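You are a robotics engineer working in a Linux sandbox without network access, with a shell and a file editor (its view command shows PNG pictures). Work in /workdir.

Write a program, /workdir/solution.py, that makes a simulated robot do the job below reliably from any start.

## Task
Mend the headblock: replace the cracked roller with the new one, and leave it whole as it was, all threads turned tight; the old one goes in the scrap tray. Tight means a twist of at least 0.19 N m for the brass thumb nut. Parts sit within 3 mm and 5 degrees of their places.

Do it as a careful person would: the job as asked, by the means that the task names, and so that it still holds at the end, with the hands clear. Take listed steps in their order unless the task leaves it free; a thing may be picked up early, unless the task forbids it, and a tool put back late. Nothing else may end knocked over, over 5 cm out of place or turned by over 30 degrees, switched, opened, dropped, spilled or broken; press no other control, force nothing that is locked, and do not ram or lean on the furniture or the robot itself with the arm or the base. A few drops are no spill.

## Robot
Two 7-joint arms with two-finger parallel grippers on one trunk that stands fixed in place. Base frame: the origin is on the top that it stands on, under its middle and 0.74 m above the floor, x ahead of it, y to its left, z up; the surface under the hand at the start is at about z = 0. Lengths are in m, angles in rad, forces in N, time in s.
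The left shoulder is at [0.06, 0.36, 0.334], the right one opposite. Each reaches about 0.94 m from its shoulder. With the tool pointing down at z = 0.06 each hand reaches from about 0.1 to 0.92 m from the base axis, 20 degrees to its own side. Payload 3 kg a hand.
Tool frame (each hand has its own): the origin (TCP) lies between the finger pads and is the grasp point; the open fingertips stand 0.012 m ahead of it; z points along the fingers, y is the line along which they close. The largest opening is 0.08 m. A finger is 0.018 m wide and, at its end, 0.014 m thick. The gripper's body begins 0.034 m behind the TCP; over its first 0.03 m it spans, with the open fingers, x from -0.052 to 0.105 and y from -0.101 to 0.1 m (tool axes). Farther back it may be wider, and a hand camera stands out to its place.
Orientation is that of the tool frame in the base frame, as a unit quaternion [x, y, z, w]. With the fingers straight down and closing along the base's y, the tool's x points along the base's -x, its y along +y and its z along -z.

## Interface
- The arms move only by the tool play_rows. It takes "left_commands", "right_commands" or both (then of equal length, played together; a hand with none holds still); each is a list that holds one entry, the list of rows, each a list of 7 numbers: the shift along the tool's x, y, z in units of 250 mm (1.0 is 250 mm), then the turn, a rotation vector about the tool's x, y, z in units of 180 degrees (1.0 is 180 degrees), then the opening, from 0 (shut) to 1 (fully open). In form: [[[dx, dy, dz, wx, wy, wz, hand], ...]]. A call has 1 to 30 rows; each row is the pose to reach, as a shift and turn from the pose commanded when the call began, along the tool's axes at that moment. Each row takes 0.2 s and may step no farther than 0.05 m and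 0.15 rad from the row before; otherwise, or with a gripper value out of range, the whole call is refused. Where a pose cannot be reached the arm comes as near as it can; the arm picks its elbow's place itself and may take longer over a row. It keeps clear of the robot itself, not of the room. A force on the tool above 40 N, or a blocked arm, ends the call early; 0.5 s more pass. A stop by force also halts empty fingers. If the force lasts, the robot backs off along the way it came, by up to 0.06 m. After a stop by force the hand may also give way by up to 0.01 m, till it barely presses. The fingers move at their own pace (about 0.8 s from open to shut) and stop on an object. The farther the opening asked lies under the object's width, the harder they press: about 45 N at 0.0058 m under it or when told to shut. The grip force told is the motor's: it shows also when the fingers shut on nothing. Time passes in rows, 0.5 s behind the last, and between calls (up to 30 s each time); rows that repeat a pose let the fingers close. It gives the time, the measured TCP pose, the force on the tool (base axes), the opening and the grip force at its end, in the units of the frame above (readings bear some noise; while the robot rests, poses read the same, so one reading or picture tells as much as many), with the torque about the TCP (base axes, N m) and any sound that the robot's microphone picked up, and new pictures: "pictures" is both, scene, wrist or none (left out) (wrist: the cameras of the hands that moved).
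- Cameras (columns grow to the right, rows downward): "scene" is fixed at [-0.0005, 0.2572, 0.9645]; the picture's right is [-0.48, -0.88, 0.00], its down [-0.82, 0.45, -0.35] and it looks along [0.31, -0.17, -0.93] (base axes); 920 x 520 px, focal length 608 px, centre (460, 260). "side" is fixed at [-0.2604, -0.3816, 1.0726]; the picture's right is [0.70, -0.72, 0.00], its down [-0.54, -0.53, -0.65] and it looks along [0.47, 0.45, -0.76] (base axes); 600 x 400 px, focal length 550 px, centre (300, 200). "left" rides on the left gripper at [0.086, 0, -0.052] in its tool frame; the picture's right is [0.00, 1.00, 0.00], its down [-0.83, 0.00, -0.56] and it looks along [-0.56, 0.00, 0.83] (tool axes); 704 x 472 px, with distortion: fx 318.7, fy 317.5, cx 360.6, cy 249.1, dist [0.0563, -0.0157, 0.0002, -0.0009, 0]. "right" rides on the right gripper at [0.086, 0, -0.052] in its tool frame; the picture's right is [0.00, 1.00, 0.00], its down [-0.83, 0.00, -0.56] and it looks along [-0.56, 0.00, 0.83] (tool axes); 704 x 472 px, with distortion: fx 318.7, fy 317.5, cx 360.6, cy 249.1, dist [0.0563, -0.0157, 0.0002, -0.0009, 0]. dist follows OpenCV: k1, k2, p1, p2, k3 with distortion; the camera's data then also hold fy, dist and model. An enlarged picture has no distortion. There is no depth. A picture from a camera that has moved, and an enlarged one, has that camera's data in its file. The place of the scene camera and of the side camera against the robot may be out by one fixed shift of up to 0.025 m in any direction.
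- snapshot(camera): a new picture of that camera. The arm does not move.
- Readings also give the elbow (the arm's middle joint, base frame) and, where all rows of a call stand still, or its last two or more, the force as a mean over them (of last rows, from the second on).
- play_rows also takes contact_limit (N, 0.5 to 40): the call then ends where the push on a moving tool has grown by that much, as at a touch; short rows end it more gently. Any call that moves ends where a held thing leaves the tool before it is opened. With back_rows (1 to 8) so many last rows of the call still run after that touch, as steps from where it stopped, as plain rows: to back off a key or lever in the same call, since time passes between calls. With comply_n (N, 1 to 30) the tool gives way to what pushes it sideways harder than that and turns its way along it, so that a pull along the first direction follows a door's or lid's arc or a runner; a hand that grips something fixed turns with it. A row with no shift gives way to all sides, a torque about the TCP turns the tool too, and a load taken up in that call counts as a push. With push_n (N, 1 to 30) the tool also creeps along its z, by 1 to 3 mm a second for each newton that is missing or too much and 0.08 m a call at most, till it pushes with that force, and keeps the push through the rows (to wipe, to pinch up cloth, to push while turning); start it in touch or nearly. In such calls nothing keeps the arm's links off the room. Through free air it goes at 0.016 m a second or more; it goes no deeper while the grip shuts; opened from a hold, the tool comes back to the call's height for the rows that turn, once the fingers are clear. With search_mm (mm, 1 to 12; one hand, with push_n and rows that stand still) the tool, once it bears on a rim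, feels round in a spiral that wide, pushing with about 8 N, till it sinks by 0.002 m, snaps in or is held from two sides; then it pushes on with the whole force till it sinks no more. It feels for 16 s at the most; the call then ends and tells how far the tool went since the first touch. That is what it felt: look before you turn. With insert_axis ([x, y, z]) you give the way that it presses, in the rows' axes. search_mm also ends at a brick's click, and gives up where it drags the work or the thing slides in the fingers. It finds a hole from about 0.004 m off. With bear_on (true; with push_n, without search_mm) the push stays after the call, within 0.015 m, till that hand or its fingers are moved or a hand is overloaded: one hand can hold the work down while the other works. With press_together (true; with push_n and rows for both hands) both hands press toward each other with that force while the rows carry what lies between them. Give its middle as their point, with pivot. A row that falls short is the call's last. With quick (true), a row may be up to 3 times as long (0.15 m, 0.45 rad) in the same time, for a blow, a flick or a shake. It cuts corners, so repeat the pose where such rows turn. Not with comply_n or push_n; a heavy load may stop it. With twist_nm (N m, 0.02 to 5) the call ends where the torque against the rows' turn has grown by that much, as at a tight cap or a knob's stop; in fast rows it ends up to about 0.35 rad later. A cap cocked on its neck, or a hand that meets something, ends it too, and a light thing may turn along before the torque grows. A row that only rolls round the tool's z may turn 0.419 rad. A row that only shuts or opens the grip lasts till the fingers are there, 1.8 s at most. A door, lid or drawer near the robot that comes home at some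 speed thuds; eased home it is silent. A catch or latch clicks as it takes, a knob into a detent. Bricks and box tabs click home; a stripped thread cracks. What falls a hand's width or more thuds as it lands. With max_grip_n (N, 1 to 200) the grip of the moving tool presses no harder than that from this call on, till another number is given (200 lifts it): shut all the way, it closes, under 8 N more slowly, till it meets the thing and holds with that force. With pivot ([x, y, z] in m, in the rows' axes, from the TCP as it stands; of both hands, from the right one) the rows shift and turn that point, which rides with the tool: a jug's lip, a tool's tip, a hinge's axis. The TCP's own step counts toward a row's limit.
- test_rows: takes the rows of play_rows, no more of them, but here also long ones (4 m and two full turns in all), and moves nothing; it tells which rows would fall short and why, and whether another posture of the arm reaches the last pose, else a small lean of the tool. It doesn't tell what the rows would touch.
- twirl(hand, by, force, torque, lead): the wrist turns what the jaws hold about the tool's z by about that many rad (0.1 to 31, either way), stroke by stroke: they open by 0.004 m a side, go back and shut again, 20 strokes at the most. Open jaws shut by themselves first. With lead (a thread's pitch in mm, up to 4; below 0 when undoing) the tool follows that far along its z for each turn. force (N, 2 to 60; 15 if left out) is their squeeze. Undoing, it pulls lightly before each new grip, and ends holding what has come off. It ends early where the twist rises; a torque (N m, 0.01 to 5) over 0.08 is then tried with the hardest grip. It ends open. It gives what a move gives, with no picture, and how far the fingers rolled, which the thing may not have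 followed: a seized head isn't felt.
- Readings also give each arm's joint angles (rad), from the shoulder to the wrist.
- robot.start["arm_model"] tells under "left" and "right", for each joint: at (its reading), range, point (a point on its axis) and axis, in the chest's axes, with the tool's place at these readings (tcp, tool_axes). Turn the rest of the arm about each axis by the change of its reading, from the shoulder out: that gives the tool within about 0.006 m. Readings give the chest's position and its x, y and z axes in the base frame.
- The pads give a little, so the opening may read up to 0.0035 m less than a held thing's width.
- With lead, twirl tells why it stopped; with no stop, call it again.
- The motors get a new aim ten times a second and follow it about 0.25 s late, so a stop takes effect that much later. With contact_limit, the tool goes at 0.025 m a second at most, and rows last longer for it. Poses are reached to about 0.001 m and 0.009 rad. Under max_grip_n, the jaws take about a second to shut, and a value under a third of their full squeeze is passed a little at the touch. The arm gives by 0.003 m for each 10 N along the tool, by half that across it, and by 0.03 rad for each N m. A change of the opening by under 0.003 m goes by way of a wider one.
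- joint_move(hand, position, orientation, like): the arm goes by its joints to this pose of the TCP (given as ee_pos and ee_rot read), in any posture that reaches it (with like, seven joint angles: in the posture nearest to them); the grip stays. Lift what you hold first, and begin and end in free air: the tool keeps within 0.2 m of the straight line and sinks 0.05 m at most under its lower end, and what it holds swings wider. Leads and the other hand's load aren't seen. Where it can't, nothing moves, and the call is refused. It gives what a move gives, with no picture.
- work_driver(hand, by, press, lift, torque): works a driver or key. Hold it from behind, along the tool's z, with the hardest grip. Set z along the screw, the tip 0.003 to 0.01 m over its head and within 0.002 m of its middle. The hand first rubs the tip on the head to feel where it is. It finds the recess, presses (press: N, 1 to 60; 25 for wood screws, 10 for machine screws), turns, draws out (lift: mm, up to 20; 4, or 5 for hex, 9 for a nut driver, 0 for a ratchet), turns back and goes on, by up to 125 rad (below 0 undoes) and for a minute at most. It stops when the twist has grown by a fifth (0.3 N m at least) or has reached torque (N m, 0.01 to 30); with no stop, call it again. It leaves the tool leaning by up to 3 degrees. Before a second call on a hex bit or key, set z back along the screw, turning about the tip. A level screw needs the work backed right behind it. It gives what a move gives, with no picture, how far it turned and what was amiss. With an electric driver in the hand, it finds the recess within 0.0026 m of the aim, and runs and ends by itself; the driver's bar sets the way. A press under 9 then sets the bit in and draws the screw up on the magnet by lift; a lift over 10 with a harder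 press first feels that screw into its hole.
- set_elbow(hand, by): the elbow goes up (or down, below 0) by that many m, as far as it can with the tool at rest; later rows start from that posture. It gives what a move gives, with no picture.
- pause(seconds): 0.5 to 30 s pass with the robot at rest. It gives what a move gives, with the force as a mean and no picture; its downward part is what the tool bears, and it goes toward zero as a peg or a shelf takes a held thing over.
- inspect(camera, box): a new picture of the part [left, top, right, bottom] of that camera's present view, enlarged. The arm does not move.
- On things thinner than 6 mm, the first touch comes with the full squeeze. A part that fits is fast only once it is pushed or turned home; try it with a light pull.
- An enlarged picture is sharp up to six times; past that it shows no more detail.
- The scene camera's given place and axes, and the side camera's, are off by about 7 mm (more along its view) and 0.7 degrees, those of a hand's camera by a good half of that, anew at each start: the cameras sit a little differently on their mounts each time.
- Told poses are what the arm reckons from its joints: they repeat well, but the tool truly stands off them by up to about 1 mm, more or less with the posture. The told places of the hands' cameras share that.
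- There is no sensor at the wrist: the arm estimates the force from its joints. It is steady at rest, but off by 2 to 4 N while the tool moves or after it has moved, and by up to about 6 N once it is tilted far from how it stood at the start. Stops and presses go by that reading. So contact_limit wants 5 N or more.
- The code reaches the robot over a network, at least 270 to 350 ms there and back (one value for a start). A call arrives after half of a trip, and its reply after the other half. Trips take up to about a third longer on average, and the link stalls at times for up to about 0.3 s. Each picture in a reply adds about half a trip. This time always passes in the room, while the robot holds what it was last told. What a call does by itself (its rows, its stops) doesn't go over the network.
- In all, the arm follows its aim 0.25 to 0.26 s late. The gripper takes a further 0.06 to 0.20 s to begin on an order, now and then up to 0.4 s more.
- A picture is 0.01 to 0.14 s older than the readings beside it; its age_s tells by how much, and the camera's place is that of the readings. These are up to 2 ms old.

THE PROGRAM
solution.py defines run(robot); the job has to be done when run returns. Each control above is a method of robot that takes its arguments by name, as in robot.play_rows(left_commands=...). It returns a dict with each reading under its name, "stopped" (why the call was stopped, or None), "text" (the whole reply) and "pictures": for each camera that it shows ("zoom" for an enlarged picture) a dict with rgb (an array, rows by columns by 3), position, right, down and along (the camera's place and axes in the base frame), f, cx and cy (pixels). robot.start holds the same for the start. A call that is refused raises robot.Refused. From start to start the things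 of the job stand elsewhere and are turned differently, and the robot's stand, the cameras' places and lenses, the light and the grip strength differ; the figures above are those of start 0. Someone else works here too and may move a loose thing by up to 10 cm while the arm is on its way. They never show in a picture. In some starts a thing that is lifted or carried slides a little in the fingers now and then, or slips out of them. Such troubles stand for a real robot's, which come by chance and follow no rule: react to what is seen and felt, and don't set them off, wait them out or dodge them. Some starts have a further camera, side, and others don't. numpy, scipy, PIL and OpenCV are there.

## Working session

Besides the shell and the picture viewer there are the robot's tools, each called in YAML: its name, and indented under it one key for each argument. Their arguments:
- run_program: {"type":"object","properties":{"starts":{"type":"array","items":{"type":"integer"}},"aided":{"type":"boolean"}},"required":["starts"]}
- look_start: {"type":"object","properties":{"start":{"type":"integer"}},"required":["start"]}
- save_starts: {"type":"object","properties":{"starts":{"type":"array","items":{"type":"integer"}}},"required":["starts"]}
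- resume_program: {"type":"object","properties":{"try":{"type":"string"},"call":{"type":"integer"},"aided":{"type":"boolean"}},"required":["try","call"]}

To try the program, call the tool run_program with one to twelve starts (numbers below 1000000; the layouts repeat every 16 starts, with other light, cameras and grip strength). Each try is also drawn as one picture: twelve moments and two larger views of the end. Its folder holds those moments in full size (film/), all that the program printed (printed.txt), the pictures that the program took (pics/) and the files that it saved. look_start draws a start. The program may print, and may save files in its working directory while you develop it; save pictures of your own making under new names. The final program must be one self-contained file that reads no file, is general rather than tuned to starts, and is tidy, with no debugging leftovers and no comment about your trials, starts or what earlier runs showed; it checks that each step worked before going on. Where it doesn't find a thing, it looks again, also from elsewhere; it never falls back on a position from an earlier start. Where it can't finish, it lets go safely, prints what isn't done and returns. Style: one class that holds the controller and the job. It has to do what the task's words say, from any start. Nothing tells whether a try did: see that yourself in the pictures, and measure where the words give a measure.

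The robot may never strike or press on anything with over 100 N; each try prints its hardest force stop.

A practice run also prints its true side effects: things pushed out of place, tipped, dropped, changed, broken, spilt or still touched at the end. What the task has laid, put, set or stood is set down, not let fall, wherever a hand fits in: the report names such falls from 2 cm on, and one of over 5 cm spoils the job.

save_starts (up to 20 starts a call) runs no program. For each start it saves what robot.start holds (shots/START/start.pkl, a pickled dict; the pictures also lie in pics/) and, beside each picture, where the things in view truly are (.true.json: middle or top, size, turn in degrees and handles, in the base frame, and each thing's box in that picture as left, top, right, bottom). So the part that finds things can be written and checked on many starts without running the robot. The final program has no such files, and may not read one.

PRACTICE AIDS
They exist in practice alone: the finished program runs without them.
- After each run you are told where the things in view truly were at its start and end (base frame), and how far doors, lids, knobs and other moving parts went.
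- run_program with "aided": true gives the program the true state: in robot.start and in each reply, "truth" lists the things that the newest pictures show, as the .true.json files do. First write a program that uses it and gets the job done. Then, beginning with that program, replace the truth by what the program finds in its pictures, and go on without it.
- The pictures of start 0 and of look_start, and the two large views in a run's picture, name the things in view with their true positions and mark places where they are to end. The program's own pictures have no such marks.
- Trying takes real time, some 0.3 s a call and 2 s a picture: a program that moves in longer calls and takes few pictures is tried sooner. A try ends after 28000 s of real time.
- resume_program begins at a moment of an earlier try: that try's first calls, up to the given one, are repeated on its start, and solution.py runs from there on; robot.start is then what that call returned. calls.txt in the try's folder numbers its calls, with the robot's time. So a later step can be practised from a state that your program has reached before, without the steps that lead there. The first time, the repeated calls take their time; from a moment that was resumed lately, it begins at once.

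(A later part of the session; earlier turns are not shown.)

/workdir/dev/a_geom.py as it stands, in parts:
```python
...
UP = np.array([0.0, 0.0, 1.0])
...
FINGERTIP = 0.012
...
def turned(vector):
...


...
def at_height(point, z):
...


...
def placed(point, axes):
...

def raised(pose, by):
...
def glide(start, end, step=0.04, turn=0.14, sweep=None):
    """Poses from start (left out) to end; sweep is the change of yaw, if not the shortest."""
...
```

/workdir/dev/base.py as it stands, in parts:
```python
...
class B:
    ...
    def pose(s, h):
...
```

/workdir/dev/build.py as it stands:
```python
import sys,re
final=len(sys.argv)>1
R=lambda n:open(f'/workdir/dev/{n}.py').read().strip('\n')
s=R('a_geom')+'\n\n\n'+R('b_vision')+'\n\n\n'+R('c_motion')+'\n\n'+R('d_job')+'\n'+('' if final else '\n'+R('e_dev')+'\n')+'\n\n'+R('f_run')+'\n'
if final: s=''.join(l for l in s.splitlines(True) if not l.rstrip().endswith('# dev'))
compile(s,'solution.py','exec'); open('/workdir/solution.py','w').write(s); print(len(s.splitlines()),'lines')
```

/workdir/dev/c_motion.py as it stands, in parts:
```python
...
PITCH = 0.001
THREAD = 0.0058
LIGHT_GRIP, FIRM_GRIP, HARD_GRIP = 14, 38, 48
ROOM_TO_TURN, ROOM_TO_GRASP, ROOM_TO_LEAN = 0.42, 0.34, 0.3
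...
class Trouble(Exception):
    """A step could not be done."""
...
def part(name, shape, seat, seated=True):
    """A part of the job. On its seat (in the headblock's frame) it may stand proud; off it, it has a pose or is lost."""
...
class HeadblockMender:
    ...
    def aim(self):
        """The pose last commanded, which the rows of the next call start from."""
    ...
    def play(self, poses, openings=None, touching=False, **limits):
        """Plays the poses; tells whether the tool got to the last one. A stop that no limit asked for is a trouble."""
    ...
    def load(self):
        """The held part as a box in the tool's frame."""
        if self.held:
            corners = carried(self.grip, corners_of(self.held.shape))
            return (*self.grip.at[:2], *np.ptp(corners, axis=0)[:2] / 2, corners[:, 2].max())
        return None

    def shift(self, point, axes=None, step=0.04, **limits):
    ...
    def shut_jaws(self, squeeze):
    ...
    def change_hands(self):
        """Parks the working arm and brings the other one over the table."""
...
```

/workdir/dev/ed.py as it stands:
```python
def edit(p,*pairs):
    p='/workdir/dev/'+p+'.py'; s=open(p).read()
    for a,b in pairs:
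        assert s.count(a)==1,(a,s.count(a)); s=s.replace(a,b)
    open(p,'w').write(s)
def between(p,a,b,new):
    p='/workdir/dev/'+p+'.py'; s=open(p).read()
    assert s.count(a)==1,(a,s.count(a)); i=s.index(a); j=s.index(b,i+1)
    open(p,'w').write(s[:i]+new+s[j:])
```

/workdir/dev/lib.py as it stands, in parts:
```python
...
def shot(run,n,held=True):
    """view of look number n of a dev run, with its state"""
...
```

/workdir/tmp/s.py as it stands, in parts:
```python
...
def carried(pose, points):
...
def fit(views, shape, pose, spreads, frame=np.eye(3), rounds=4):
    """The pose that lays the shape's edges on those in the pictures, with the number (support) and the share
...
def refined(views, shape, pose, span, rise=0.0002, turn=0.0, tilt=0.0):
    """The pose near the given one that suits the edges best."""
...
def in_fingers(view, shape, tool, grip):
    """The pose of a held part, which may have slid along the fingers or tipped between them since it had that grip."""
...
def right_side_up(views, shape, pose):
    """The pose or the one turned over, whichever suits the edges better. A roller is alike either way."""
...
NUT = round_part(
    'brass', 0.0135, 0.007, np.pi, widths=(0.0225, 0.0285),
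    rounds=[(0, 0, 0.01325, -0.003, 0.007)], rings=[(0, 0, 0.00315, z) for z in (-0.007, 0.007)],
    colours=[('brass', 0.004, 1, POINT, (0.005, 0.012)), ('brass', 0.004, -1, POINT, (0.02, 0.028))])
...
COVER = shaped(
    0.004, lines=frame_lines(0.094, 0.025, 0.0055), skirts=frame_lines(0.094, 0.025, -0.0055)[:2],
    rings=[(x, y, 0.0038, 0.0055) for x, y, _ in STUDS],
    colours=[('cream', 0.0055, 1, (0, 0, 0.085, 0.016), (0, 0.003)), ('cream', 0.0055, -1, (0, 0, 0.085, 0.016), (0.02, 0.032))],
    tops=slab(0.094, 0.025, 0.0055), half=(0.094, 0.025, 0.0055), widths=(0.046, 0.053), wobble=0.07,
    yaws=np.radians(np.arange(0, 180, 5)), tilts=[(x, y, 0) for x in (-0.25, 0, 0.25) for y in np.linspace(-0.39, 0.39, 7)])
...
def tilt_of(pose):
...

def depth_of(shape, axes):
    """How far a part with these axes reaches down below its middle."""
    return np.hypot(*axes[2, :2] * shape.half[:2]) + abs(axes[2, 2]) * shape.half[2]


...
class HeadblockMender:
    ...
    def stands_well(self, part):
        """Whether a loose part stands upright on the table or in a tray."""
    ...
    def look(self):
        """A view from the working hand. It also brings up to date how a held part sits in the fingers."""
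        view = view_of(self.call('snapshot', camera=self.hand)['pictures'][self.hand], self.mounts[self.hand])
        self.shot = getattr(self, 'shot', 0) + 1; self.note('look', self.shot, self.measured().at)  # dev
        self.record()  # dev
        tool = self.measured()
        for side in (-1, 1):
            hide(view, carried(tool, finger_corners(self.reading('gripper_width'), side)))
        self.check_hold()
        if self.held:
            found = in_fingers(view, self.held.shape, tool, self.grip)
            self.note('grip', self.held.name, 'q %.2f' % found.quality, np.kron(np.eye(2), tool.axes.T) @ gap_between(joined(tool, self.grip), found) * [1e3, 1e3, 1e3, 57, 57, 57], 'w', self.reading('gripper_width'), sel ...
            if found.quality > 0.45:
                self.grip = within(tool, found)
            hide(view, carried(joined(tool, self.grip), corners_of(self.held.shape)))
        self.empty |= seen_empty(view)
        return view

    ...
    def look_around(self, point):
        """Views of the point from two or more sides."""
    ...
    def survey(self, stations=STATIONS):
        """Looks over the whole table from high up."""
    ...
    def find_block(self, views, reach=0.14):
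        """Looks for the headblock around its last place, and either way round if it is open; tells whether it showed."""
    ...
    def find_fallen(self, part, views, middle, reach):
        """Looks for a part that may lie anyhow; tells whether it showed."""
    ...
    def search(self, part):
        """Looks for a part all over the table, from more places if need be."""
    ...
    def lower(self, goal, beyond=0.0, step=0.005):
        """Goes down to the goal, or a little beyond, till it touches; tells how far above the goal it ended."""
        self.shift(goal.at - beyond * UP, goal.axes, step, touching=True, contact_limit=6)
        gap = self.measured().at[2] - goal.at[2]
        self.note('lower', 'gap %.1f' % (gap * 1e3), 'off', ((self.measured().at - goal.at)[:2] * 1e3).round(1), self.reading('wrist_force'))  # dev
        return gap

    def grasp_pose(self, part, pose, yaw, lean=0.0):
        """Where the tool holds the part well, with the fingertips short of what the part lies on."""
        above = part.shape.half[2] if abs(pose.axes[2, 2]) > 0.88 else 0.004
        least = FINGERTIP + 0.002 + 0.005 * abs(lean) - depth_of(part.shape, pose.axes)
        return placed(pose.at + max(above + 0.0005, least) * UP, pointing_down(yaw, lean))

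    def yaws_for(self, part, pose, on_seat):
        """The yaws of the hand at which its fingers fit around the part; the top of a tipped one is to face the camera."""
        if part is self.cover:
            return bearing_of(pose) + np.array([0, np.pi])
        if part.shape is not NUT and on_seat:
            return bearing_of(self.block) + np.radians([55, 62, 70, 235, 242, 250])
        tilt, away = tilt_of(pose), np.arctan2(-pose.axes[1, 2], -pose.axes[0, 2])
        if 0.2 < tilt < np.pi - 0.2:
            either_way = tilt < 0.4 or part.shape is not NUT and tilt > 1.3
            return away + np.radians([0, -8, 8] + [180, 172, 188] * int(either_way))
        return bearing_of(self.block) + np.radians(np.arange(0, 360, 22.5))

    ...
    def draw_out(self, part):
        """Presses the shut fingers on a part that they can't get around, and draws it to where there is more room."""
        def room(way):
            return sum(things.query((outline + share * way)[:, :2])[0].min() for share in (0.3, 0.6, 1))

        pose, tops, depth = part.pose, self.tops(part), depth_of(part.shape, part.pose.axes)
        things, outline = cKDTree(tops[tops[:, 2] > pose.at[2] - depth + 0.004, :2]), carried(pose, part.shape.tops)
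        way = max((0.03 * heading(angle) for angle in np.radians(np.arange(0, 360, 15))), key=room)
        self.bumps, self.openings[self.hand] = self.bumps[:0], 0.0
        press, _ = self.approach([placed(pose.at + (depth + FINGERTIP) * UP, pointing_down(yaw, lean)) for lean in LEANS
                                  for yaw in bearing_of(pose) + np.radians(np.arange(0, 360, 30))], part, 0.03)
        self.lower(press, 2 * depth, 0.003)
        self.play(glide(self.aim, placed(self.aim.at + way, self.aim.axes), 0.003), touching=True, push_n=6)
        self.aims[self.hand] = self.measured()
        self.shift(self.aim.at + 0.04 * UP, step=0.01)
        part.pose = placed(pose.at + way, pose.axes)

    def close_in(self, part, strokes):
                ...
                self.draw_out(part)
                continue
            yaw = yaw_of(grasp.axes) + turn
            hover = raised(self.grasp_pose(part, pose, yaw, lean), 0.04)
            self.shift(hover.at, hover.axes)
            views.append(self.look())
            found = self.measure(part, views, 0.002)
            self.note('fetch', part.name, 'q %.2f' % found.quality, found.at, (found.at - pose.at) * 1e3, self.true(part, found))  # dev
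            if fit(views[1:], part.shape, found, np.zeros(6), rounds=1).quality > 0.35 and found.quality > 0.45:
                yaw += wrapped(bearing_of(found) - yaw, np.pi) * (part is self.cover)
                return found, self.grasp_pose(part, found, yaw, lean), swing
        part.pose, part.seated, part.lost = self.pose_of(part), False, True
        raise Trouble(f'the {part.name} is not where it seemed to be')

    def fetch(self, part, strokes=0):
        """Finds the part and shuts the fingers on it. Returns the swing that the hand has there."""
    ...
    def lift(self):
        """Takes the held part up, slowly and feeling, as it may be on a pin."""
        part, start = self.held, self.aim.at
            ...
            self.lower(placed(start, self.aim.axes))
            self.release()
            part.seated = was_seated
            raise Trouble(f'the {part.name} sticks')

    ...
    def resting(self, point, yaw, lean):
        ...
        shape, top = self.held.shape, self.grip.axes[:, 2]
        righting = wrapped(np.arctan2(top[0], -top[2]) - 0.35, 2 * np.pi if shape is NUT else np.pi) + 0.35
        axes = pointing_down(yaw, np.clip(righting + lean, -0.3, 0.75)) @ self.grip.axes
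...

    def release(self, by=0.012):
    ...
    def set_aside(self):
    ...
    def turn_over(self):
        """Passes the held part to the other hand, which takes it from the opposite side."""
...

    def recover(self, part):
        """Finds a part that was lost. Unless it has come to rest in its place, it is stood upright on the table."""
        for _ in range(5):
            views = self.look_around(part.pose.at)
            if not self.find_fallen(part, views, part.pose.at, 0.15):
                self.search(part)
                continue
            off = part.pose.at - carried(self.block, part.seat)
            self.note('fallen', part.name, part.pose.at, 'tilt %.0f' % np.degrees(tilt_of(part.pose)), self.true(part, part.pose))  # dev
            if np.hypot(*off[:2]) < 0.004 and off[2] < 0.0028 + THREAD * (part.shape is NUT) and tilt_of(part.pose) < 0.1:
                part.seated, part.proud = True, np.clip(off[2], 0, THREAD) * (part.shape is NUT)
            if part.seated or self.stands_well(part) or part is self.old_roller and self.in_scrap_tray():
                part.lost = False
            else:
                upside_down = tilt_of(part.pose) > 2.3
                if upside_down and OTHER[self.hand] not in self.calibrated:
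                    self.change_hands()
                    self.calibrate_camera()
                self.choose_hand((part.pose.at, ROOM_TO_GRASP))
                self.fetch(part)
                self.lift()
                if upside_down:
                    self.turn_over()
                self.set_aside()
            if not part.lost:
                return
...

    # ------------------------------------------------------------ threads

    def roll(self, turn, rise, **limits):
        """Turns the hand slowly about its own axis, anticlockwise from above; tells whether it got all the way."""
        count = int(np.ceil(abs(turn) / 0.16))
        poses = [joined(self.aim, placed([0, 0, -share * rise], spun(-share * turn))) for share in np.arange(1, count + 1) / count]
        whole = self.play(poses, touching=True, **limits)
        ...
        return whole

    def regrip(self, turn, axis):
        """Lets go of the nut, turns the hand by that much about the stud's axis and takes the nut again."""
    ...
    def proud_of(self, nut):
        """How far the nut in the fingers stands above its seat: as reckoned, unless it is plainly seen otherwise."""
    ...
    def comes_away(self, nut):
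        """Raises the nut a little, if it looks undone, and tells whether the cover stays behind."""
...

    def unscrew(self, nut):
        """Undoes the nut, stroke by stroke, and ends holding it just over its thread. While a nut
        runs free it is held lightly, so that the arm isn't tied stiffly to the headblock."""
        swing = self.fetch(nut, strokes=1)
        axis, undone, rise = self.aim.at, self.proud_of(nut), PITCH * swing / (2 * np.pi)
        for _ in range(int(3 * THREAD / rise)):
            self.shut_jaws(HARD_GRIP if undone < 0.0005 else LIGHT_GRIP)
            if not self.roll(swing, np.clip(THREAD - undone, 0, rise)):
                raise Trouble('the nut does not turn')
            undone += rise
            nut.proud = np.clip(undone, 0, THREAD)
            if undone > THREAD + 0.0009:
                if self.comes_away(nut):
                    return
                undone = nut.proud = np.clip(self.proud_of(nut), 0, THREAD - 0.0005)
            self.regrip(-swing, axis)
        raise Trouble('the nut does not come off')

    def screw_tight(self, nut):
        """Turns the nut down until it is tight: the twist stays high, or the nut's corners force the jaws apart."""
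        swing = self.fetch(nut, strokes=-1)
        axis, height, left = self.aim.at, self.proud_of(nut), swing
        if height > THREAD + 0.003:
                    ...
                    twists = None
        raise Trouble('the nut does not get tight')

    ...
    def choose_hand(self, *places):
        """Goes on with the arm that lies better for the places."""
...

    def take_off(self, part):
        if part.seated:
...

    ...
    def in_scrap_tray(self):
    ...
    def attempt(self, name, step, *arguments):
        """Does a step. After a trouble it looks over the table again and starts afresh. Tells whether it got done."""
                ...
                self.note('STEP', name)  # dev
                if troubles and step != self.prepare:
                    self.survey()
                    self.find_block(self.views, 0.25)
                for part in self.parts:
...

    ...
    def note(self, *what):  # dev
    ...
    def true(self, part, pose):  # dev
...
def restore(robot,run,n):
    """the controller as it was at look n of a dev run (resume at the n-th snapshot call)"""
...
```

```bash
cd /workdir; grep -v -e sight -e regrip -e ' shut ' runs/044_start231/log.txt | cut -c1-175 | awk '/STEP do up the second nut/{f=1} f' | grep -v -e ' turn True' | sed 's/stopped in row \([0-9]*\) (right hand): the force on the tool changed.*/touch row \1/' | head -120
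```

```text
1010.0 STEP do up the second nut
1010.0 plan 8 margin 0.112 room 0.023 [0.3404 0.2506 0.0142] yaw 96 lean 0.00
1013.0 look 54 [0.3401 0.2521 0.1344]
1014.9 look 55 [0.3398 0.2514 0.0554]
1014.9 fetch nut q 0.91 [0.3394 0.2507 0.0065] [-0.1282  0.0732 -0.4645] 
1018.7 lower gap -0.0 off [-0.5  0.3] [-0.1  0.2  1.9]
1022.2 plan 7 margin 0.047 room 0.009 [0.1725 0.0762 0.0786] yaw 73 lean 0.00
1025.4 stop stopped in row 9 (right hand): the held thing left the tool; the commanded pose is now the measured one [0.1962 0.0998 0.1207] [0.1725 0.0762 0.1286] [-1.3 -1.  -1
1025.4 TROUBLE the nut slipped out of the fingers
1026.4 STEP do up the second nut
1031.4 look 56 [0.2796 0.05   0.3601]
1035.8 look 57 [ 0.3002 -0.1507  0.4202]
1039.0 look 58 [0.3002 0.1206 0.3996]
1039.0 block q 0.79 s 393 [0.1641 0.1539 0.    ] [-0.353   0.3868  0.0011] turn 0.29 
1039.0 plan 0 margin 0.092 room 0.079 [0.1961 0.0995 0.16  ] yaw 90 lean 0.00
1043.8 look 59 [0.1957 0.0995 0.1604]
1043.8 plan 0 margin 0.092 room 0.078 [0.1961 0.0995 0.16  ] yaw 170 lean 0.00
1047.5 look 60 [0.1958 0.0994 0.1599]
1047.5 plan 0 margin 0.081 room 0.080 [0.1961 0.0995 0.16  ] yaw 10 lean 0.00
1053.2 look 61 [0.1964 0.0995 0.1601]
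1053.2 fallen nut [0.276  0.1412 0.0071] tilt 179 
1062.3 HAND left
1065.2 plan 6 margin 0.012 room 0.216 [0.1641 0.1539 0.3   ] yaw 6 lean 0.00
1068.0 look 62 [0.1645 0.1544 0.2999]
1068.0 plan 35 margin 0.001 room 0.134 [0.2122 0.1349 0.215 ] yaw 156 lean 0.00
1075.3 look 63 [0.2123 0.1354 0.2143]
1075.3 plan 32 margin 0.024 room 0.161 [0.2387 0.116  0.24  ] yaw 156 lean 0.00
1078.1 look 64 [0.2389 0.116  0.2397]
1078.1 TROUBLE the camera gets too few views of the headblock
1080.1 STEP do up the second nut
1087.4 look 65 [ 0.2799 -0.0498  0.3599]
1091.8 look 66 [0.3001 0.1504 0.4206]
1094.9 look 67 [ 0.2998 -0.121   0.3997]
1094.9 block q 0.53 s 210 [0.1637 0.1579 0.0001] [-2.1691  9.2873  0.0803] turn 0.14 
1094.9 plan 6 margin 0.027 room 0.182 [0.276  0.1412 0.25  ] yaw -90 lean 0.00
1100.1 look 68 [0.2759 0.142  0.2492]
1100.1 plan 6 margin 0.027 room 0.188 [0.276  0.1412 0.25  ] yaw -10 lean 0.00
1103.8 look 69 [0.2769 0.1413 0.2505]
1103.8 plan 1 margin 0.026 room 0.113 [0.3154 0.1482 0.16  ] yaw -170 lean 0.00
1109.5 look 70 [0.3154 0.1482 0.1596]
1109.5 fallen nut [0.2812 0.1414 0.0036] tilt 165 
1119.8 HAND right
1122.8 plan 1 margin 0.118 room -0.013 [0.2812 0.1414 0.0111] yaw 68 lean 0.00
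1126.0 look 71 [0.2811 0.1415 0.1311]
1126.0 plan 6 margin 0.125 room 0.032 [0.2812 0.1414 0.0257] yaw -179 lean 0.00
1134.1 stop touch row 12
1134.1 lower gap 0.3 off [-0.1 -0.2] [ 0.2 -0.8  1.4]
1137.0 stop None [0.3097 0.1488 0.0187] [0.3101 0.1492 0.026 ] [-1.3 -1.  -0.1]
1138.6 plan 1 margin 0.131 room 0.005 [0.3101 0.1491 0.0111] yaw 68 lean 0.00
1142.8 look 72 [0.3101 0.1493 0.1306]
1147.9 look 73 [0.2804 0.0505 0.3606]
1152.2 look 74 [ 0.3003 -0.1493  0.4204]
1155.6 look 75 [0.3003 0.1203 0.399 ]
1155.6 block q 0.77 s 387 [ 0.1639  0.1542 -0.0001] [ 0.136  -3.7276 -0.0813] turn 0.24 
1155.6 plan 12 margin 0.124 room 0.021 [0.282  0.1446 0.0143] yaw -174 lean 0.00
1162.2 look 76 [0.2813 0.1441 0.1352]
1164.2 look 77 [0.2841 0.1451 0.0537]
1164.2 fetch nut q 0.63 [0.2836 0.1438 0.0039] [-0.583  -0.9192 -2.8064] 
1168.0 lower gap 0.5 off [-0.1  0.1] [ 1.  -0.4  3.2]
1169.2 stop stopped in row 1 (right hand): the force on the tool passed its limit at 40 N (the readings are from after the stop); the commanded pose is now the measured one [0
1169.2 TROUBLE the fingers missed the nut
1170.9 STEP do up the second nut
1178.5 look 78 [0.28   0.0495 0.3602]
1182.8 look 79 [ 0.3002 -0.1508  0.4193]
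1185.9 look 80 [0.2994 0.1207 0.3997]
1185.9 block q 0.78 s 388 [0.1639 0.1541 0.0002] [-0.0015 -0.0353  0.1966] turn 0.06 
1185.9 plan 0 margin 0.144 room 0.098 [0.2841 0.1447 0.16  ] yaw 90 lean 0.00
1190.7 look 81 [0.2848 0.1453 0.16  ]
1190.7 plan 0 margin 0.144 room 0.114 [0.2841 0.1447 0.16  ] yaw 170 lean 0.00
1194.4 look 82 [0.285  0.1446 0.1605]
1194.4 plan 0 margin 0.142 room 0.121 [0.2841 0.1447 0.16  ] yaw 10 lean 0.00
1200.2 look 83 [0.2843 0.1445 0.1604]
1200.2 fallen nut [0.2834 0.1451 0.0066] tilt 179 
1211.5 HAND left
1214.5 plan 6 margin 0.012 room 0.216 [0.1639 0.1541 0.3   ] yaw 6 lean 0.00
1217.1 look 84 [0.1643 0.1546 0.2993]
1217.1 plan 35 margin 0.001 room 0.134 [0.2123 0.1349 0.215 ] yaw 156 lean 0.00
1224.4 look 85 [0.212  0.1352 0.2153]
1224.4 plan 32 margin 0.024 room 0.161 [0.2386 0.1161 0.24  ] yaw 156 lean 0.00
1227.0 look 86 [0.2391 0.1163 0.24  ]
1227.0 TROUBLE the camera gets too few views of the headblock
1229.0 STEP do up the second nut
1236.3 look 87 [ 0.28   -0.0496  0.3594]
1240.6 look 88 [0.2996 0.1502 0.4205]
1243.8 look 89 [ 0.2996 -0.1202  0.3999]
1243.8 block q 0.51 s 202 [0.1635 0.1577 0.0001] [-2.446   9.0321  0.0501] turn 0.15 
1243.8 plan 6 margin 0.028 room 0.184 [0.2834 0.1451 0.25  ] yaw -90 lean 0.00
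1248.8 look 90 [0.2835 0.1455 0.2494]
1248.8 plan 6 margin 0.028 room 0.191 [0.2834 0.1451 0.25  ] yaw -10 lean 0.00
1252.5 look 91 [0.2839 0.1448 0.2495]
1252.5 plan 1 margin 0.024 room 0.107 [0.3228 0.1521 0.16  ] yaw -170 lean 0.00
1258.2 look 92 [0.3232 0.1521 0.1598]
1270.4 look 93 [ 0.2805 -0.0499  0.3606]
1274.7 look 94 [0.2996 0.1496 0.4199]
1277.7 look 95 [ 0.2993 -0.1209  0.3998]
1277.7 block q 0.52 s 206 [0.1636 0.1576 0.    ] [ 0.0983 -0.0525  0.0493] turn -0.01 
1277.7 plan 6 margin 0.027 room 0.184 [0.2827 0.1473 0.25  ] yaw -90 lean 0.00
1283.0 look 96 [0.2824 0.1485 0.2488]
1283.0 plan 6 margin 0.027 room 0.191 [0.2827 0.1473 0.25  ] yaw -10 lean 0.00
1286.8 look 97 [0.2832 0.147  0.25  ]
1286.8 plan 1 margin 0.027 room 0.108 [0.3221 0.1542 0.16  ] yaw -170 lean 0.00
1292.6 look 98 [0.3224 0.154  0.1606]
1304.7 look 99 [ 0.2802 -0.0504  0.3604]
1309.0 look 100 [0.3003 0.15   0.4198]
1312.1 look 101 [ 0.2998 -0.1202  0.3994]
1312.1 block q 0.54 s 214 [0.1635 0.1579 0.0002] [-0.0908  0.2679  0.2326] turn 0.01 
1312.1 plan 6 margin 0.027 room 0.184 [0.2826 0.1475 0.25  ] yaw -90 lean 0.00
1317.2 look 102 [0.2826 0.1478 0.2494]
1317.2 plan 6 margin 0.027 room 0.191 [0.2826 0.1475 0.25  ] yaw -10 lean 0.00
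1320.9 look 103 [0.2829 0.1474 0.2507]
1320.9 plan 1 margin 0.027 room 0.108 [0.322  0.1544 0.16  ] yaw -170 lean 0.00
1326.6 look 104 [0.3214 0.1542 0.1601]
1338.6 look 105 [ 0.2806 -0.0506  0.3597]
1343.0 look 106 [0.2995 0.1496 0.4198]
1346.0 look 107 [ 0.2998 -0.1205  0.3998]
1346.0 block q 0.52 s 208 [0.1638 0.1578 0.0001] [ 0.2605 -0.1074  0.1136] turn -0.04 
1346.0 plan 6 margin 0.027 room 0.184 [0.2829 0.1475 0.25  ] yaw -90 lean 0.00
1351.2 look 108 [0.2829 0.1482 0.2499]
1351.2 plan 6 margin 0.027 room 0.191 [0.2829 0.1475 0.25  ] yaw -10 lean 0.00
1355.0 look 109 [0.2834 0.1481 0.25  ]
```

View /workdir/runs/044_start231/film.png

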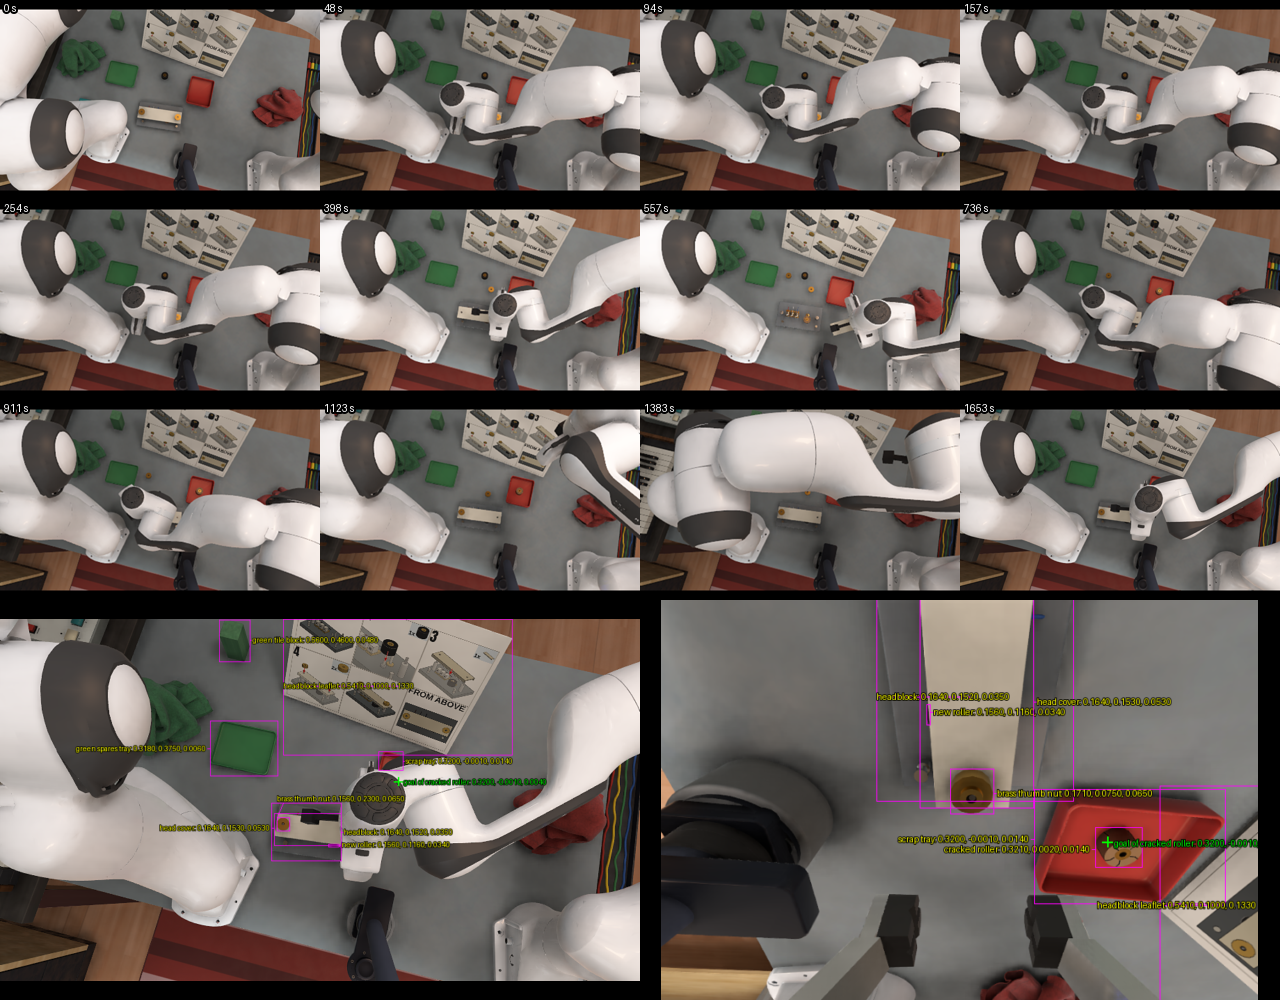

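```bash
cd /workdir && grep -v -e sight -e regrip -e ' shut ' -e ' look ' runs/044_start231/log.txt | cut -c1-150 | awk '$1>1356' | grep -v -e ' turn True' | sed 's/stopped in row \([0-9]*\) (right hand): the force on the tool changed.*/touch row \1/' | head -40; for r in 231 230 218 221; do echo == $r; grep -v -e sight runs/044_start$r/log.txt | grep -B4 -A2 'passed its limit' | sed 's/stopped in row \([0-9]*\) (\(.*\) hand): the force on the tool passed its limit at 40 N (the readings are from after the stop)/FORCE row \1 \2/; s/; the commanded pose is now the measured one//' | cut -c1-230 | awk '$1<1160 || $1>1175' | head -24; done
```

```text
1380.4 block q 0.52 s 209 [0.1635 0.1578 0.0001] [-0.2955  0.0648  0.0826] turn 0.02 
1380.4 plan 3 margin 0.021 room 0.137 [0.2886 0.1466 0.2   ] yaw -90 lean 0.00
1385.7 plan 3 margin 0.021 room 0.150 [0.2886 0.1466 0.2   ] yaw -10 lean 0.00
1389.5 plan 1 margin 0.026 room 0.103 [0.328  0.1535 0.16  ] yaw -170 lean 0.00
1395.2 fallen nut [0.1839 0.1782 0.0296] tilt 62 
1405.9 HAND right
1409.0 plan 0 margin 0.033 room -0.009 [0.1839 0.1782 0.0341] yaw 6 lean 0.00
1424.1 block q 0.79 s 397 [0.1638 0.1543 0.0002] [ 0.3079 -3.5072  0.1964] turn 0.26 
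1424.1 plan 12 margin 0.124 room 0.021 [0.2828 0.1454 0.0145] yaw -174 lean 0.00
1432.6 fetch nut q 0.77 [0.2842 0.1446 0.0036] [-0.7628 -0.4912 -3.1414] 
1436.4 lower gap 1.0 off [ 0.6 -0.1] [-0.7 -1.   4.7]
1440.4 plan 32 margin 0.026 room 0.020 [ 0.1802 -0.0304  0.0194] yaw 120 lean -0.00
1444.7 grip nut q 0.68 [-0.047   0.4205  0.3575  0.0025  0.0089  0.    ] w 0.0253 
1448.9 stop touch row 7
1448.9 lower gap -3.6 off [ 0.5 -0.4] [-2.  -0.2  2.6]
1451.5 plan 9 margin 0.024 room 0.017 [ 0.1805 -0.0304  0.0109] yaw 119 lean 0.00
1455.6 fetch nut q 0.86 [ 0.1792 -0.029   0.0022] [-1.2781  1.3675 -1.2145] 
1459.5 stop stopped in row 7 (right hand): the force on the tool passed its limit at 40 N (the readings are from after the stop); the commanded pose i
1459.5 lower gap 2.3 off [ 0.1 -0.3] [-0.1 -0.8  1.6]
1460.8 stop touch row 1
1460.8 lower gap 2.3 off [ 0.4 -0.3] [-0.4 -0.4  0.6]
1460.8 TROUBLE the fingers meet something beside the nut
1462.7 STEP do up the second nut
1476.1 block q 0.80 s 399 [0.1637 0.1543 0.0002] [-0.0936  0.025   0.2   ] turn -0.04 
1476.1 plan 9 margin 0.024 room 0.017 [ 0.1805 -0.0304  0.0109] yaw 119 lean 0.00
1481.5 plan 0 margin 0.026 room 0.020 [ 0.1805 -0.0304  0.0224] yaw 120 lean 0.00
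1487.1 stop stopped in row 11 (right hand): the force on the tool passed its limit at 40 N (the readings are from after the stop); the commanded pose 
1487.1 lower gap 4.0 off [-0.2  0.2] [-0.9  0.   1.3]
1491.7 plan 12 margin 0.022 room -0.000 [ 0.1545 -0.0454  0.0109] yaw -174 lean 0.00
1510.5 block q 0.77 s 387 [0.1635 0.1545 0.0003] [-0.2169  0.1118  0.2566] turn 0.03 
1510.5 plan 9 margin 0.018 room 0.019 [ 0.1664 -0.0343  0.0142] yaw 119 lean 0.00
1518.8 fetch nut q 0.70 [ 0.1654 -0.0363  0.0035] [-0.6381  0.3927 -3.524 ] 
1523.1 stop touch row 7
1523.1 lower gap 1.0 off [-0.2 -0.5] [-0.5 -0.5  0.6]
1526.8 plan 10 margin 0.030 room 0.009 [0.1722 0.0767 0.0795] yaw 141 lean 0.00
1529.4 grip nut q 0.41 [ 0.0136  0.1444 -0.0961  0.0044 -1.3471  0.0016] w 0.0242 
1529.4 block q 0.76 s 234 [ 0.1631  0.1528 -0.0001] [-0.3772 -1.6798 -0.0772] turn 0.07 
1529.4 stud q 0.65 [ 0.171   0.0758 -0.0002] [-0.5689  0.5767]
1533.5 stop touch row 7
1533.5 lower gap 2.3 off [0.6 0.4] [-0.7 -1.3 -0.9]
== 231
--
1451.5 plan 9 margin 0.024 room 0.017 [ 0.1805 -0.0304  0.0109] yaw 119 lean 0.00
1453.4 look 124 [ 0.1805 -0.0306  0.1304]
1455.6 look 125 [ 0.1805 -0.0299  0.051 ]
1455.6 fetch nut q 0.86 [ 0.1792 -0.029   0.0022] [-1.2781  1.3675 -1.2145] 
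1459.5 stop FORCE row 7 right [ 0.1793 -0.0293  0.012 ] [ 0.1792 -0.029   0.0097] [-0.1 -0.8  1.6]
1459.5 lower gap 2.3 off [ 0.1 -0.3] [-0.1 -0.8  1.6]
1460.8 stop stopped in row 1 (right hand): the force on the tool changed by as much as was asked; the commanded pose now lies on the row's line, as far along as the tool got [ 0.1796 -0.0293  0.012 ] [ 0.1792 -0.029   0.0097] [-0.
--
1476.1 block q 0.80 s 399 [0.1637 0.1543 0.0002] [-0.0936  0.025   0.2   ] turn -0.04 
1476.1 plan 9 margin 0.024 room 0.017 [ 0.1805 -0.0304  0.0109] yaw 119 lean 0.00
1481.5 look 129 [ 0.1803 -0.0313  0.1303]
1481.5 plan 0 margin 0.026 room 0.020 [ 0.1805 -0.0304  0.0224] yaw 120 lean 0.00
1487.1 stop FORCE row 11 right [ 0.1803 -0.0302  0.0264] [ 0.1805 -0.0304  0.0084] [-0.9  0.   1.3]
1487.1 lower gap 4.0 off [-0.2  0.2] [-0.9  0.   1.3]
1491.7 plan 12 margin 0.022 room -0.000 [ 0.1545 -0.0454  0.0109] yaw -174 lean 0.00
== 230
268.0 fetch nut q 0.90 [0.1922 0.0335 0.0648] [ 0.0803  0.0141 -0.2407] 
271.8 lower gap -0.3 off [ 0.  -0.8] [-1.1  0.   1. ]
273.2 shut 48 0.0243 44.0 [-1.9  2.4  0.7]
273.2 proud -0.23988398430259406 0.0
277.4 stop FORCE row 17 right [0.1925 0.0328 0.0728] [0.1922 0.0335 0.073 ] [-1.1 -1.4 -0.4]
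277.4 TROUBLE the arm met something
280.5 STEP take off the second nut
== 218
718.6 look 57 [ 0.1796 -0.0368  0.127 ]
718.6 grip nut q 1.00 [ 0.3405 -0.319  -0.6166 -0.0093  0.1047  0.0003] w 0.0245 
718.6 block q 0.88 s 305 [ 0.2158  0.0313 -0.0002] [-0.013   0.7689 -0.1811] turn 0.06 
718.6 stud q 0.71 [ 0.178  -0.0378  0.0001] [-1.305  -0.2151]
722.6 stop FORCE row 7 left [ 0.1785 -0.0373  0.0779] [ 0.1783 -0.0377  0.0732] [0.2 1.1 0.8]
722.6 lower gap 0.7 off [0.2 0.4] [0.2 1.1 0.8]
723.8 plan 4 margin 0.012 room 0.050 [ 0.1794 -0.0376  0.0783] yaw -28 lean 0.00
== 221
510.8 plan 0 margin 0.063 room 0.009 [ 0.3025 -0.0393  0.061 ] yaw 43 lean -0.00
513.8 look 45 [ 0.3021 -0.0392  0.1107]
513.8 grip cover q 0.82 [ 0.3881 -0.379  -0.1439  0.0086  0.1472  0.1098] w 0.0497 
513.8 block q 0.47 s 142 [ 0.3026 -0.0394  0.0003] [ 0.0435 -0.3876  0.2592] turn 0.77 
518.9 stop FORCE row 10 right [ 0.3028 -0.0392  0.0606] [ 0.3026 -0.0392  0.0568] [-0.7  1.5  0.3]
518.9 lower gap -0.2 off [ 0.2 -0. ] [-0.7  1.5  0.3]
521.2 look 46 [ 0.303  -0.0391  0.1008]
```

```bash
cd /workdir && grep -v -e sight runs/044_start231/log.txt | awk '/STEP take off the cover/{f=1} f{print; n++} n>14{exit}' | cut -c1-290; grep -h ' stop ' runs/04[24]_*/log.txt | grep -v -e 'changed by as much' -e 'passed its limit' -e 'twist' -e 'torque' | cut -c1-200 | sed 's/^[0-9.]* //; s/\[.*//; s/row [0-9]*/row/' | sort | uniq -c; grep -h -e REFUSAL -e refused runs/044_*/log.txt | cut -c1-250
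```

```text
538.9 STEP take off the cover
538.9 plan 1 margin 0.027 room 0.009 [0.1633 0.1546 0.061 ] yaw -84 lean 0.00
541.4 look 20 [0.1635 0.1543 0.1806]
541.4 block q 0.89 s 237 [0.1634 0.1554 0.0003] [0.0507 0.8428 0.2625] turn -0.43 
543.2 look 21 [0.1635 0.1557 0.102 ]
543.2 fetch cover q 0.97 [0.1635 0.1543 0.0524] [ 0.1061 -1.1448 -0.1028] 
547.0 lower gap -0.1 off [ 0.2 -0.1] [0.2 0.2 0.6]
548.8 shut 38 0.0495 40.9 [0.8 0.  0.5]
550.9 plan 80 margin 0.027 room 0.015 [ 0.18   -0.0701  0.018 ] yaw -60 lean -0.00
555.1 stop stopped in row 11 (right hand): the arm was blocked (arm near the robot's body); the commanded pose is now the measured one [ 0.1784 -0.0712  0.0778] [ 0.18   -0.0701  0.054 ] [ 0.5 -0.1 -2.8]
555.1 TROUBLE the arm met something
557.1 plan 80 margin 0.027 room 0.015 [ 0.18   -0.0701  0.018 ] yaw -60 lean -0.00
559.5 look 22 [ 0.1801 -0.0704  0.0548]
559.5 grip cover q 0.80 [ 0.3182 -0.1107  0.6133  0.0032 -0.0981 -0.1317] w 0.0495 
563.5 stop stopped in row 7 (right hand): the force on the tool changed by as much as was asked; the commanded pose now lies on the row's line, as far along as the tool got [ 0.1801 -0.07    0.0142] [ 0.1803 -0.0703  0.0106] [-0.4  0.  -0.4]
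      1 stop None 
      2 stop stopped in row (left hand): it sank and bears again, or is held from two sides; the commanded pose is now the measured one 
     19 stop stopped in row (right hand): it sank and bears again, or is held from two sides; the commanded pose is now the measured one 
      1 stop stopped in row (right hand): the arm was blocked (arm near the robot's body); the commanded pose is now the measured one 
      1 stop stopped in row (right hand): the held thing left the tool; the commanded pose is now the measured one 
397.9 REFUSAL joint_move it found no way there; nothing moved
```

```bash
cd /workdir && python3 - <<'EOF'
import sys; sys.path.insert(0,'dev')
from ed import *
edit('d_job',
('''        if self.held:
            found = in_fingers(view, self.held.shape, tool, self.grip)
''','''        if self.held:
            found = in_fingers(view, self.held.shape, tool, self.grip)
'''),
('''            if found.quality > 0.45:
                self.grip = within''','''            if found.quality > 0.45 and self.hand in self.calibrated:
                self.grip = within'''),
('''        self.shift(goal.at - beyond * UP, goal.axes, step, touching=True, contact_limit=6)
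''','''        near = placed(at_height(goal.at, min(goal.at[2] + 0.004, self.aim.at[2] - 0.0005)), goal.axes)
        self.play(glide(self.aim, near, step) + glide(near, raised(goal, -beyond), 0.0015), touching=True, contact_limit=6)
'''),
('''        least = FINGERTIP + 0.002 + 0.005 * abs(lean) - depth_of(part.shape, pose.axes)
''','''        least = FINGERTIP + 0.002 + 0.005 * abs(lean) - min(depth_of(part.shape, pose.axes), pose.at[2] + 0.0005)
'''),
('either_way = tilt < 0.4 or part.shape','either_way = not 0.4 < tilt < np.pi - 0.4 or part.shape'),
('''        self.play(glide(self.aim, placed(self.aim.at + way, self.aim.axes), 0.003), touching=True, push_n=6)
''','''        self.play([self.aim] * 6 + glide(self.aim, placed(self.aim.at + way, self.aim.axes), 0.003), touching=True, push_n=8)
'''),
('''            if fit(views[1:], part.shape, found, np.zeros(6), rounds=1).quality > 0.35 and found.quality > 0.45:
''','''            if not part.seated and self.stands_well(part) and is_upturned(right_side_up(views, part.shape, found)):
                break
            if fit(views[1:], part.shape, found, np.zeros(6), rounds=1).quality > 0.35 and found.quality > 0.45:
'''),
("is not where it seemed to be'","does not lie as it seemed to'"),
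('''- 0.35, 2 * np.pi if shape is NUT else np.pi) + 0.35''','''- 0.35, np.pi) + 0.35'''),
('''        raise Trouble('the nut does not get tight')''','''        self.release()
        nut.seated, nut.lost = False, True
        raise Trouble('the nut does not get tight')'''),
('''        count = int(np.ceil(abs(turn) / 0.16))
''','''        count = int(np.ceil(abs(turn) / (0.16 if self.squeeze == LIGHT_GRIP else 0.11)))
'''),
('''                if troubles and step != self.prepare:
                    self.survey()''','''                if troubles and step != self.prepare:
                    self.take_calibrated_hand()
                    self.survey()'''),
('''    def take_off(self, part):''','''    def take_calibrated_hand(self):
        if self.hand not in self.calibrated:
            self.change_hands()

    def take_off(self, part):'''),
)
between('d_job','    def recover(','    # ------------------------------------------------------------ threads','''    def recover(self, part):
        """Finds a part that was lost. Unless it has come to rest in its place, it is stood upright on the table."""
        for _ in range(6):
            self.take_calibrated_hand()
            views = self.look_around(part.pose.at)
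            if not self.find_fallen(part, views, part.pose.at, 0.15):
                self.search(part)
                continue
            off = part.pose.at - carried(self.block, part.seat)
            self.note('fallen', part.name, part.pose.at, 'tilt %.0f' % np.degrees(tilt_of(part.pose)), self.true(part, part.pose))  # dev
            if np.hypot(*off[:2]) < 0.004 and off[2] < 0.0028 + THREAD * (part.shape is NUT) and tilt_of(part.pose) < 0.1:
                part.seated, part.proud = True, np.clip(off[2], 0, THREAD) * (part.shape is NUT)
            if part.seated or self.stands_well(part) or part is self.old_roller and self.in_scrap_tray():
                part.lost = False
                return
            self.choose_hand((part.pose.at, ROOM_TO_GRASP))
            self.fetch(part)
            self.lift()
            if is_upturned(part.pose):
                self.turn_over()
            self.set_aside()
            part.lost = True
        raise Trouble(f'the {part.name} does not stand upright')

''')
between('d_job','    def unscrew(','    def screw_tight(','''    def unscrew(self, nut):
        """Undoes the nut, stroke by stroke, and ends holding it just over its thread. While a nut
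        runs free it is held lightly, so that the arm isn't tied stiffly to the headblock."""
        swing = self.fetch(nut, strokes=1)
        axis, undone = self.aim.at, self.proud_of(nut)
        for _ in range(int(3 * THREAD / PITCH * 2 * np.pi / swing)):
            tight = undone < 0.0002
            turn = min(swing, np.pi / 2) if tight else swing
            rise = PITCH * turn / (2 * np.pi)
            self.shut_jaws(HARD_GRIP if tight else LIGHT_GRIP)
            if not self.roll(turn, np.clip(THREAD - undone, 0, rise)):
                raise Trouble('the nut does not turn')
            undone += rise
            nut.proud = np.clip(undone, 0, THREAD)
            if undone > THREAD + 0.0009:
                if self.comes_away(nut):
                    return
                undone = nut.proud = np.clip(self.proud_of(nut), 0, THREAD - 0.0005)
            self.regrip(-turn, axis)
        raise Trouble('the nut does not come off')

''')
edit('b_vision',('''def depth_of(''','''def is_upturned(pose):
    return tilt_of(pose) > 2.3


def depth_of('''))
EOF
python3 dev/build.py; python3 dev/undef.py; cat > tmp/t.py <<'EOF'
exec(open('dev/off.py').read())
import re,glob,os
res={'nut':[],'cover':[]}
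for d in sorted(glob.glob('runs/04[24]_*')):
    run=os.path.basename(d); n=0
    for l in open(d+'/log.txt'):
        w=l.split()
        if len(w)>2 and w[1]=='look': n=int(w[2])
        if len(w)>2 and w[1]=='fetch' and w[2] in res:
            at=np.array(re.search(r'\[(.*?)\]',l).group(1).split(),float)
            if at[2]>0.02: continue
            V=[shot(run,n-1),shot(run,n)]; st=V[1].st
            shape=NUT if w[2]=='nut' else COVER
            axes=st.cover.pose.axes if shape is COVER else np.eye(3)
            p=refined(V,shape,placed(at,axes),0.001,0.001,0.015*(shape is COVER))
            other=placed(p.at+0.004*(shape is NUT)*p.axes[:,2],p.axes@turned([np.pi,0,0]))
            span,turn=(0.006,0.03) if shape is COVER else (0.002,0)
            a,b=(refined(V,shape,q,span,0.002,turn,0.03) for q in (p,other))
            res[w[2]].append('%s:%.2f/%.2f'%(run[-3:],a.quality,b.quality))
for k in res: print(k,*res[k])
EOF
python3 tmp/t.py
```

```text
1816 lines
undefined set()
no attr {'__dict__'}
unused methods {'__init__', 'mend'}
unused {'run'}
nut 208:0.93/0.80 208:0.91/0.79 209:0.87/0.75 209:0.90/0.77 210:0.88/0.76 210:0.94/0.80 211:0.91/0.78 211:0.92/0.78 212:0.90/0.76 212:0.88/0.75 213:0.93/0.81 213:0.89/0.75 214:0.93/0.81 214:0.92/0.79 216:0.94/0.81 216:0.89/0.75 217:0.92/0.79 217:0.93/0.78 218:0.93/0.80 218:0.93/0.79 219:0.89/0.76 219:0.92/0.79 220:0.94/0.79 220:0.90/0.77 221:0.94/0.80 221:0.90/0.77 230:0.91/0.79 230:0.92/0.79 231:0.90/0.79 231:0.91/0.80 231:0.70/0.80 231:0.82/0.95 231:0.85/0.98 231:0.85/0.98
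cover 208:0.94/0.47 209:0.94/0.47 209:0.98/0.48 210:0.97/0.47 211:0.96/0.46 212:0.88/0.47 213:0.97/0.47 214:0.97/0.47 216:0.95/0.45 217:0.91/0.48 218:0.96/0.47 219:0.94/0.48 220:0.95/0.46 221:0.92/0.45 230:0.95/0.47 231:0.96/0.47
```

```bash
cd /workdir && grep snapshot runs/044_start231/calls.txt | sed -n 56p; cat > dev/x2.py <<'EOF'
def run(robot):
    m=restore(robot,'044_start231',56)
    m.survey(); m.find_block(m.views,0.25)
    print(m.attempt('do up the second nut',m.do_up,m.nuts[1]))
EOF
dev/xp
```

```text
463 1031.8 s snapshot
```

resume_program:
  try: "044_start231"
  call: 463

```text
start 231: the program ran to its end; ended at 1161 s after 77 calls; force stops 0; side effects: none; picture: runs/045_start231/film.png
truly, at the start (base frame, m): headblock middle [0.165, 0.152, 0.035], turned -85.0 degrees; new roller middle [0.357, 0.176, 0.01], turned -49.0 degrees; head cover middle [0.165, 0.152, 0.053], turned -85.0 degrees; brass thumb nut middle [0.157, 0.23, 0.065], turned -85.0 degrees; brass thumb nut middle [0.172, 0.074, 0.065], turned -85.0 degrees; cracked roller middle [0.156, 0.115, 0.034], turned -85.0 degrees; scrap tray top [0.32, -0.002, 0.004], turned 0.0 degrees; headblock leaflet middle [0.541, 0.1, 0.133], turned -97.0 degrees; green tile block middle [0.56, 0.46, 0.048], turned 89.0 degrees; green tour shirt middle [0.343, 0.591, 0.032], its own corners (two of the hem, then the upper outer ends) [[0.264, 0.587, 0.001], [0.336, 0.595, 0.001], [0.392, 0.493, 0.001], [0.288, 0.668, 0.001]], the middle of its top edge [0.427, 0.569, 0.005], 20% lying open; step one key middle [0.443, 0.789, 0.123], slid to -0.0 (shut 0.0, open 0.003); step two key middle [0.485, 0.789, 0.123], slid to -0.0 (shut 0.0, open 0.003); green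 spares tray middle [0.318, 0.375, 0.006], turned -88.0 degrees; step three key middle [0.527, 0.789, 0.123], slid to -0.0 (shut 0.0, open 0.003); step four key middle [0.569, 0.789, 0.123], slid to -0.0 (shut 0.0, open 0.003); step five key middle [0.611, 0.789, 0.123], slid to -0.0 (shut 0.0, open 0.003)
truly, at the end (base frame, m): headblock middle [0.164, 0.152, 0.035], turned -84.0 degrees; new roller middle [0.156, 0.116, 0.034], turned -77.0 degrees; head cover middle [0.164, 0.153, 0.053], turned -84.0 degrees; brass thumb nut middle [0.156, 0.23, 0.065], turned 175.0 degrees; brass thumb nut middle [0.179, -0.069, 0.007], turned -37.0 degrees; cracked roller middle [0.321, 0.002, 0.014], turned -142.0 degrees; scrap tray top [0.32, -0.001, 0.004], turned 0.0 degrees; green spares tray middle [0.318, 0.375, 0.006], turned -88.0 degrees; plectrum tin middle [0.14, 0.5, 0.008], turned -87.0 degrees; scrap tray middle [0.32, -0.001, 0.014], turned 0.0 degrees; headblock leaflet middle [0.541, 0.1, 0.133], turned -97.0 degrees; green tour shirt middle [0.343, 0.591, 0.032], its own corners (two of the hem, then the upper outer ends) [[0.264, 0.587, 0.001], [0.336, 0.595, 0.001], [0.392, 0.493, 0.001], [0.288, 0.668, 0.001]], the middle of its top edge [0.427, 0.569, 0.005], 20% lying open; green tile block middle [0.56, 0.46, 0.048], turned 89.0 degrees; step four key middle [0.569, 0.789, 0.123], slid to -0.0 (shut 0.0, open 0.003)
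truly, parts that move: step one key slides from 0 (shut) to 3 (open) mm: -0 at the start, -0 to -0 on the way, -0 at the end; step two key slides from 0 (shut) to 3 (open) mm: -0 at the start, -0 to -0 on the way, -0 at the end; step three key slides from 0 (shut) to 3 (open) mm: -0 at the start, -0 to -0 on the way, -0 at the end; step four key slides from 0 (shut) to 3 (open) mm: -0 at the start, -0 to -0 on the way, -0 at the end; step five key slides from 0 (shut) to 3 (open) mm: -0 at the start, -0 to -0 on the way, -0 at the end
True
```

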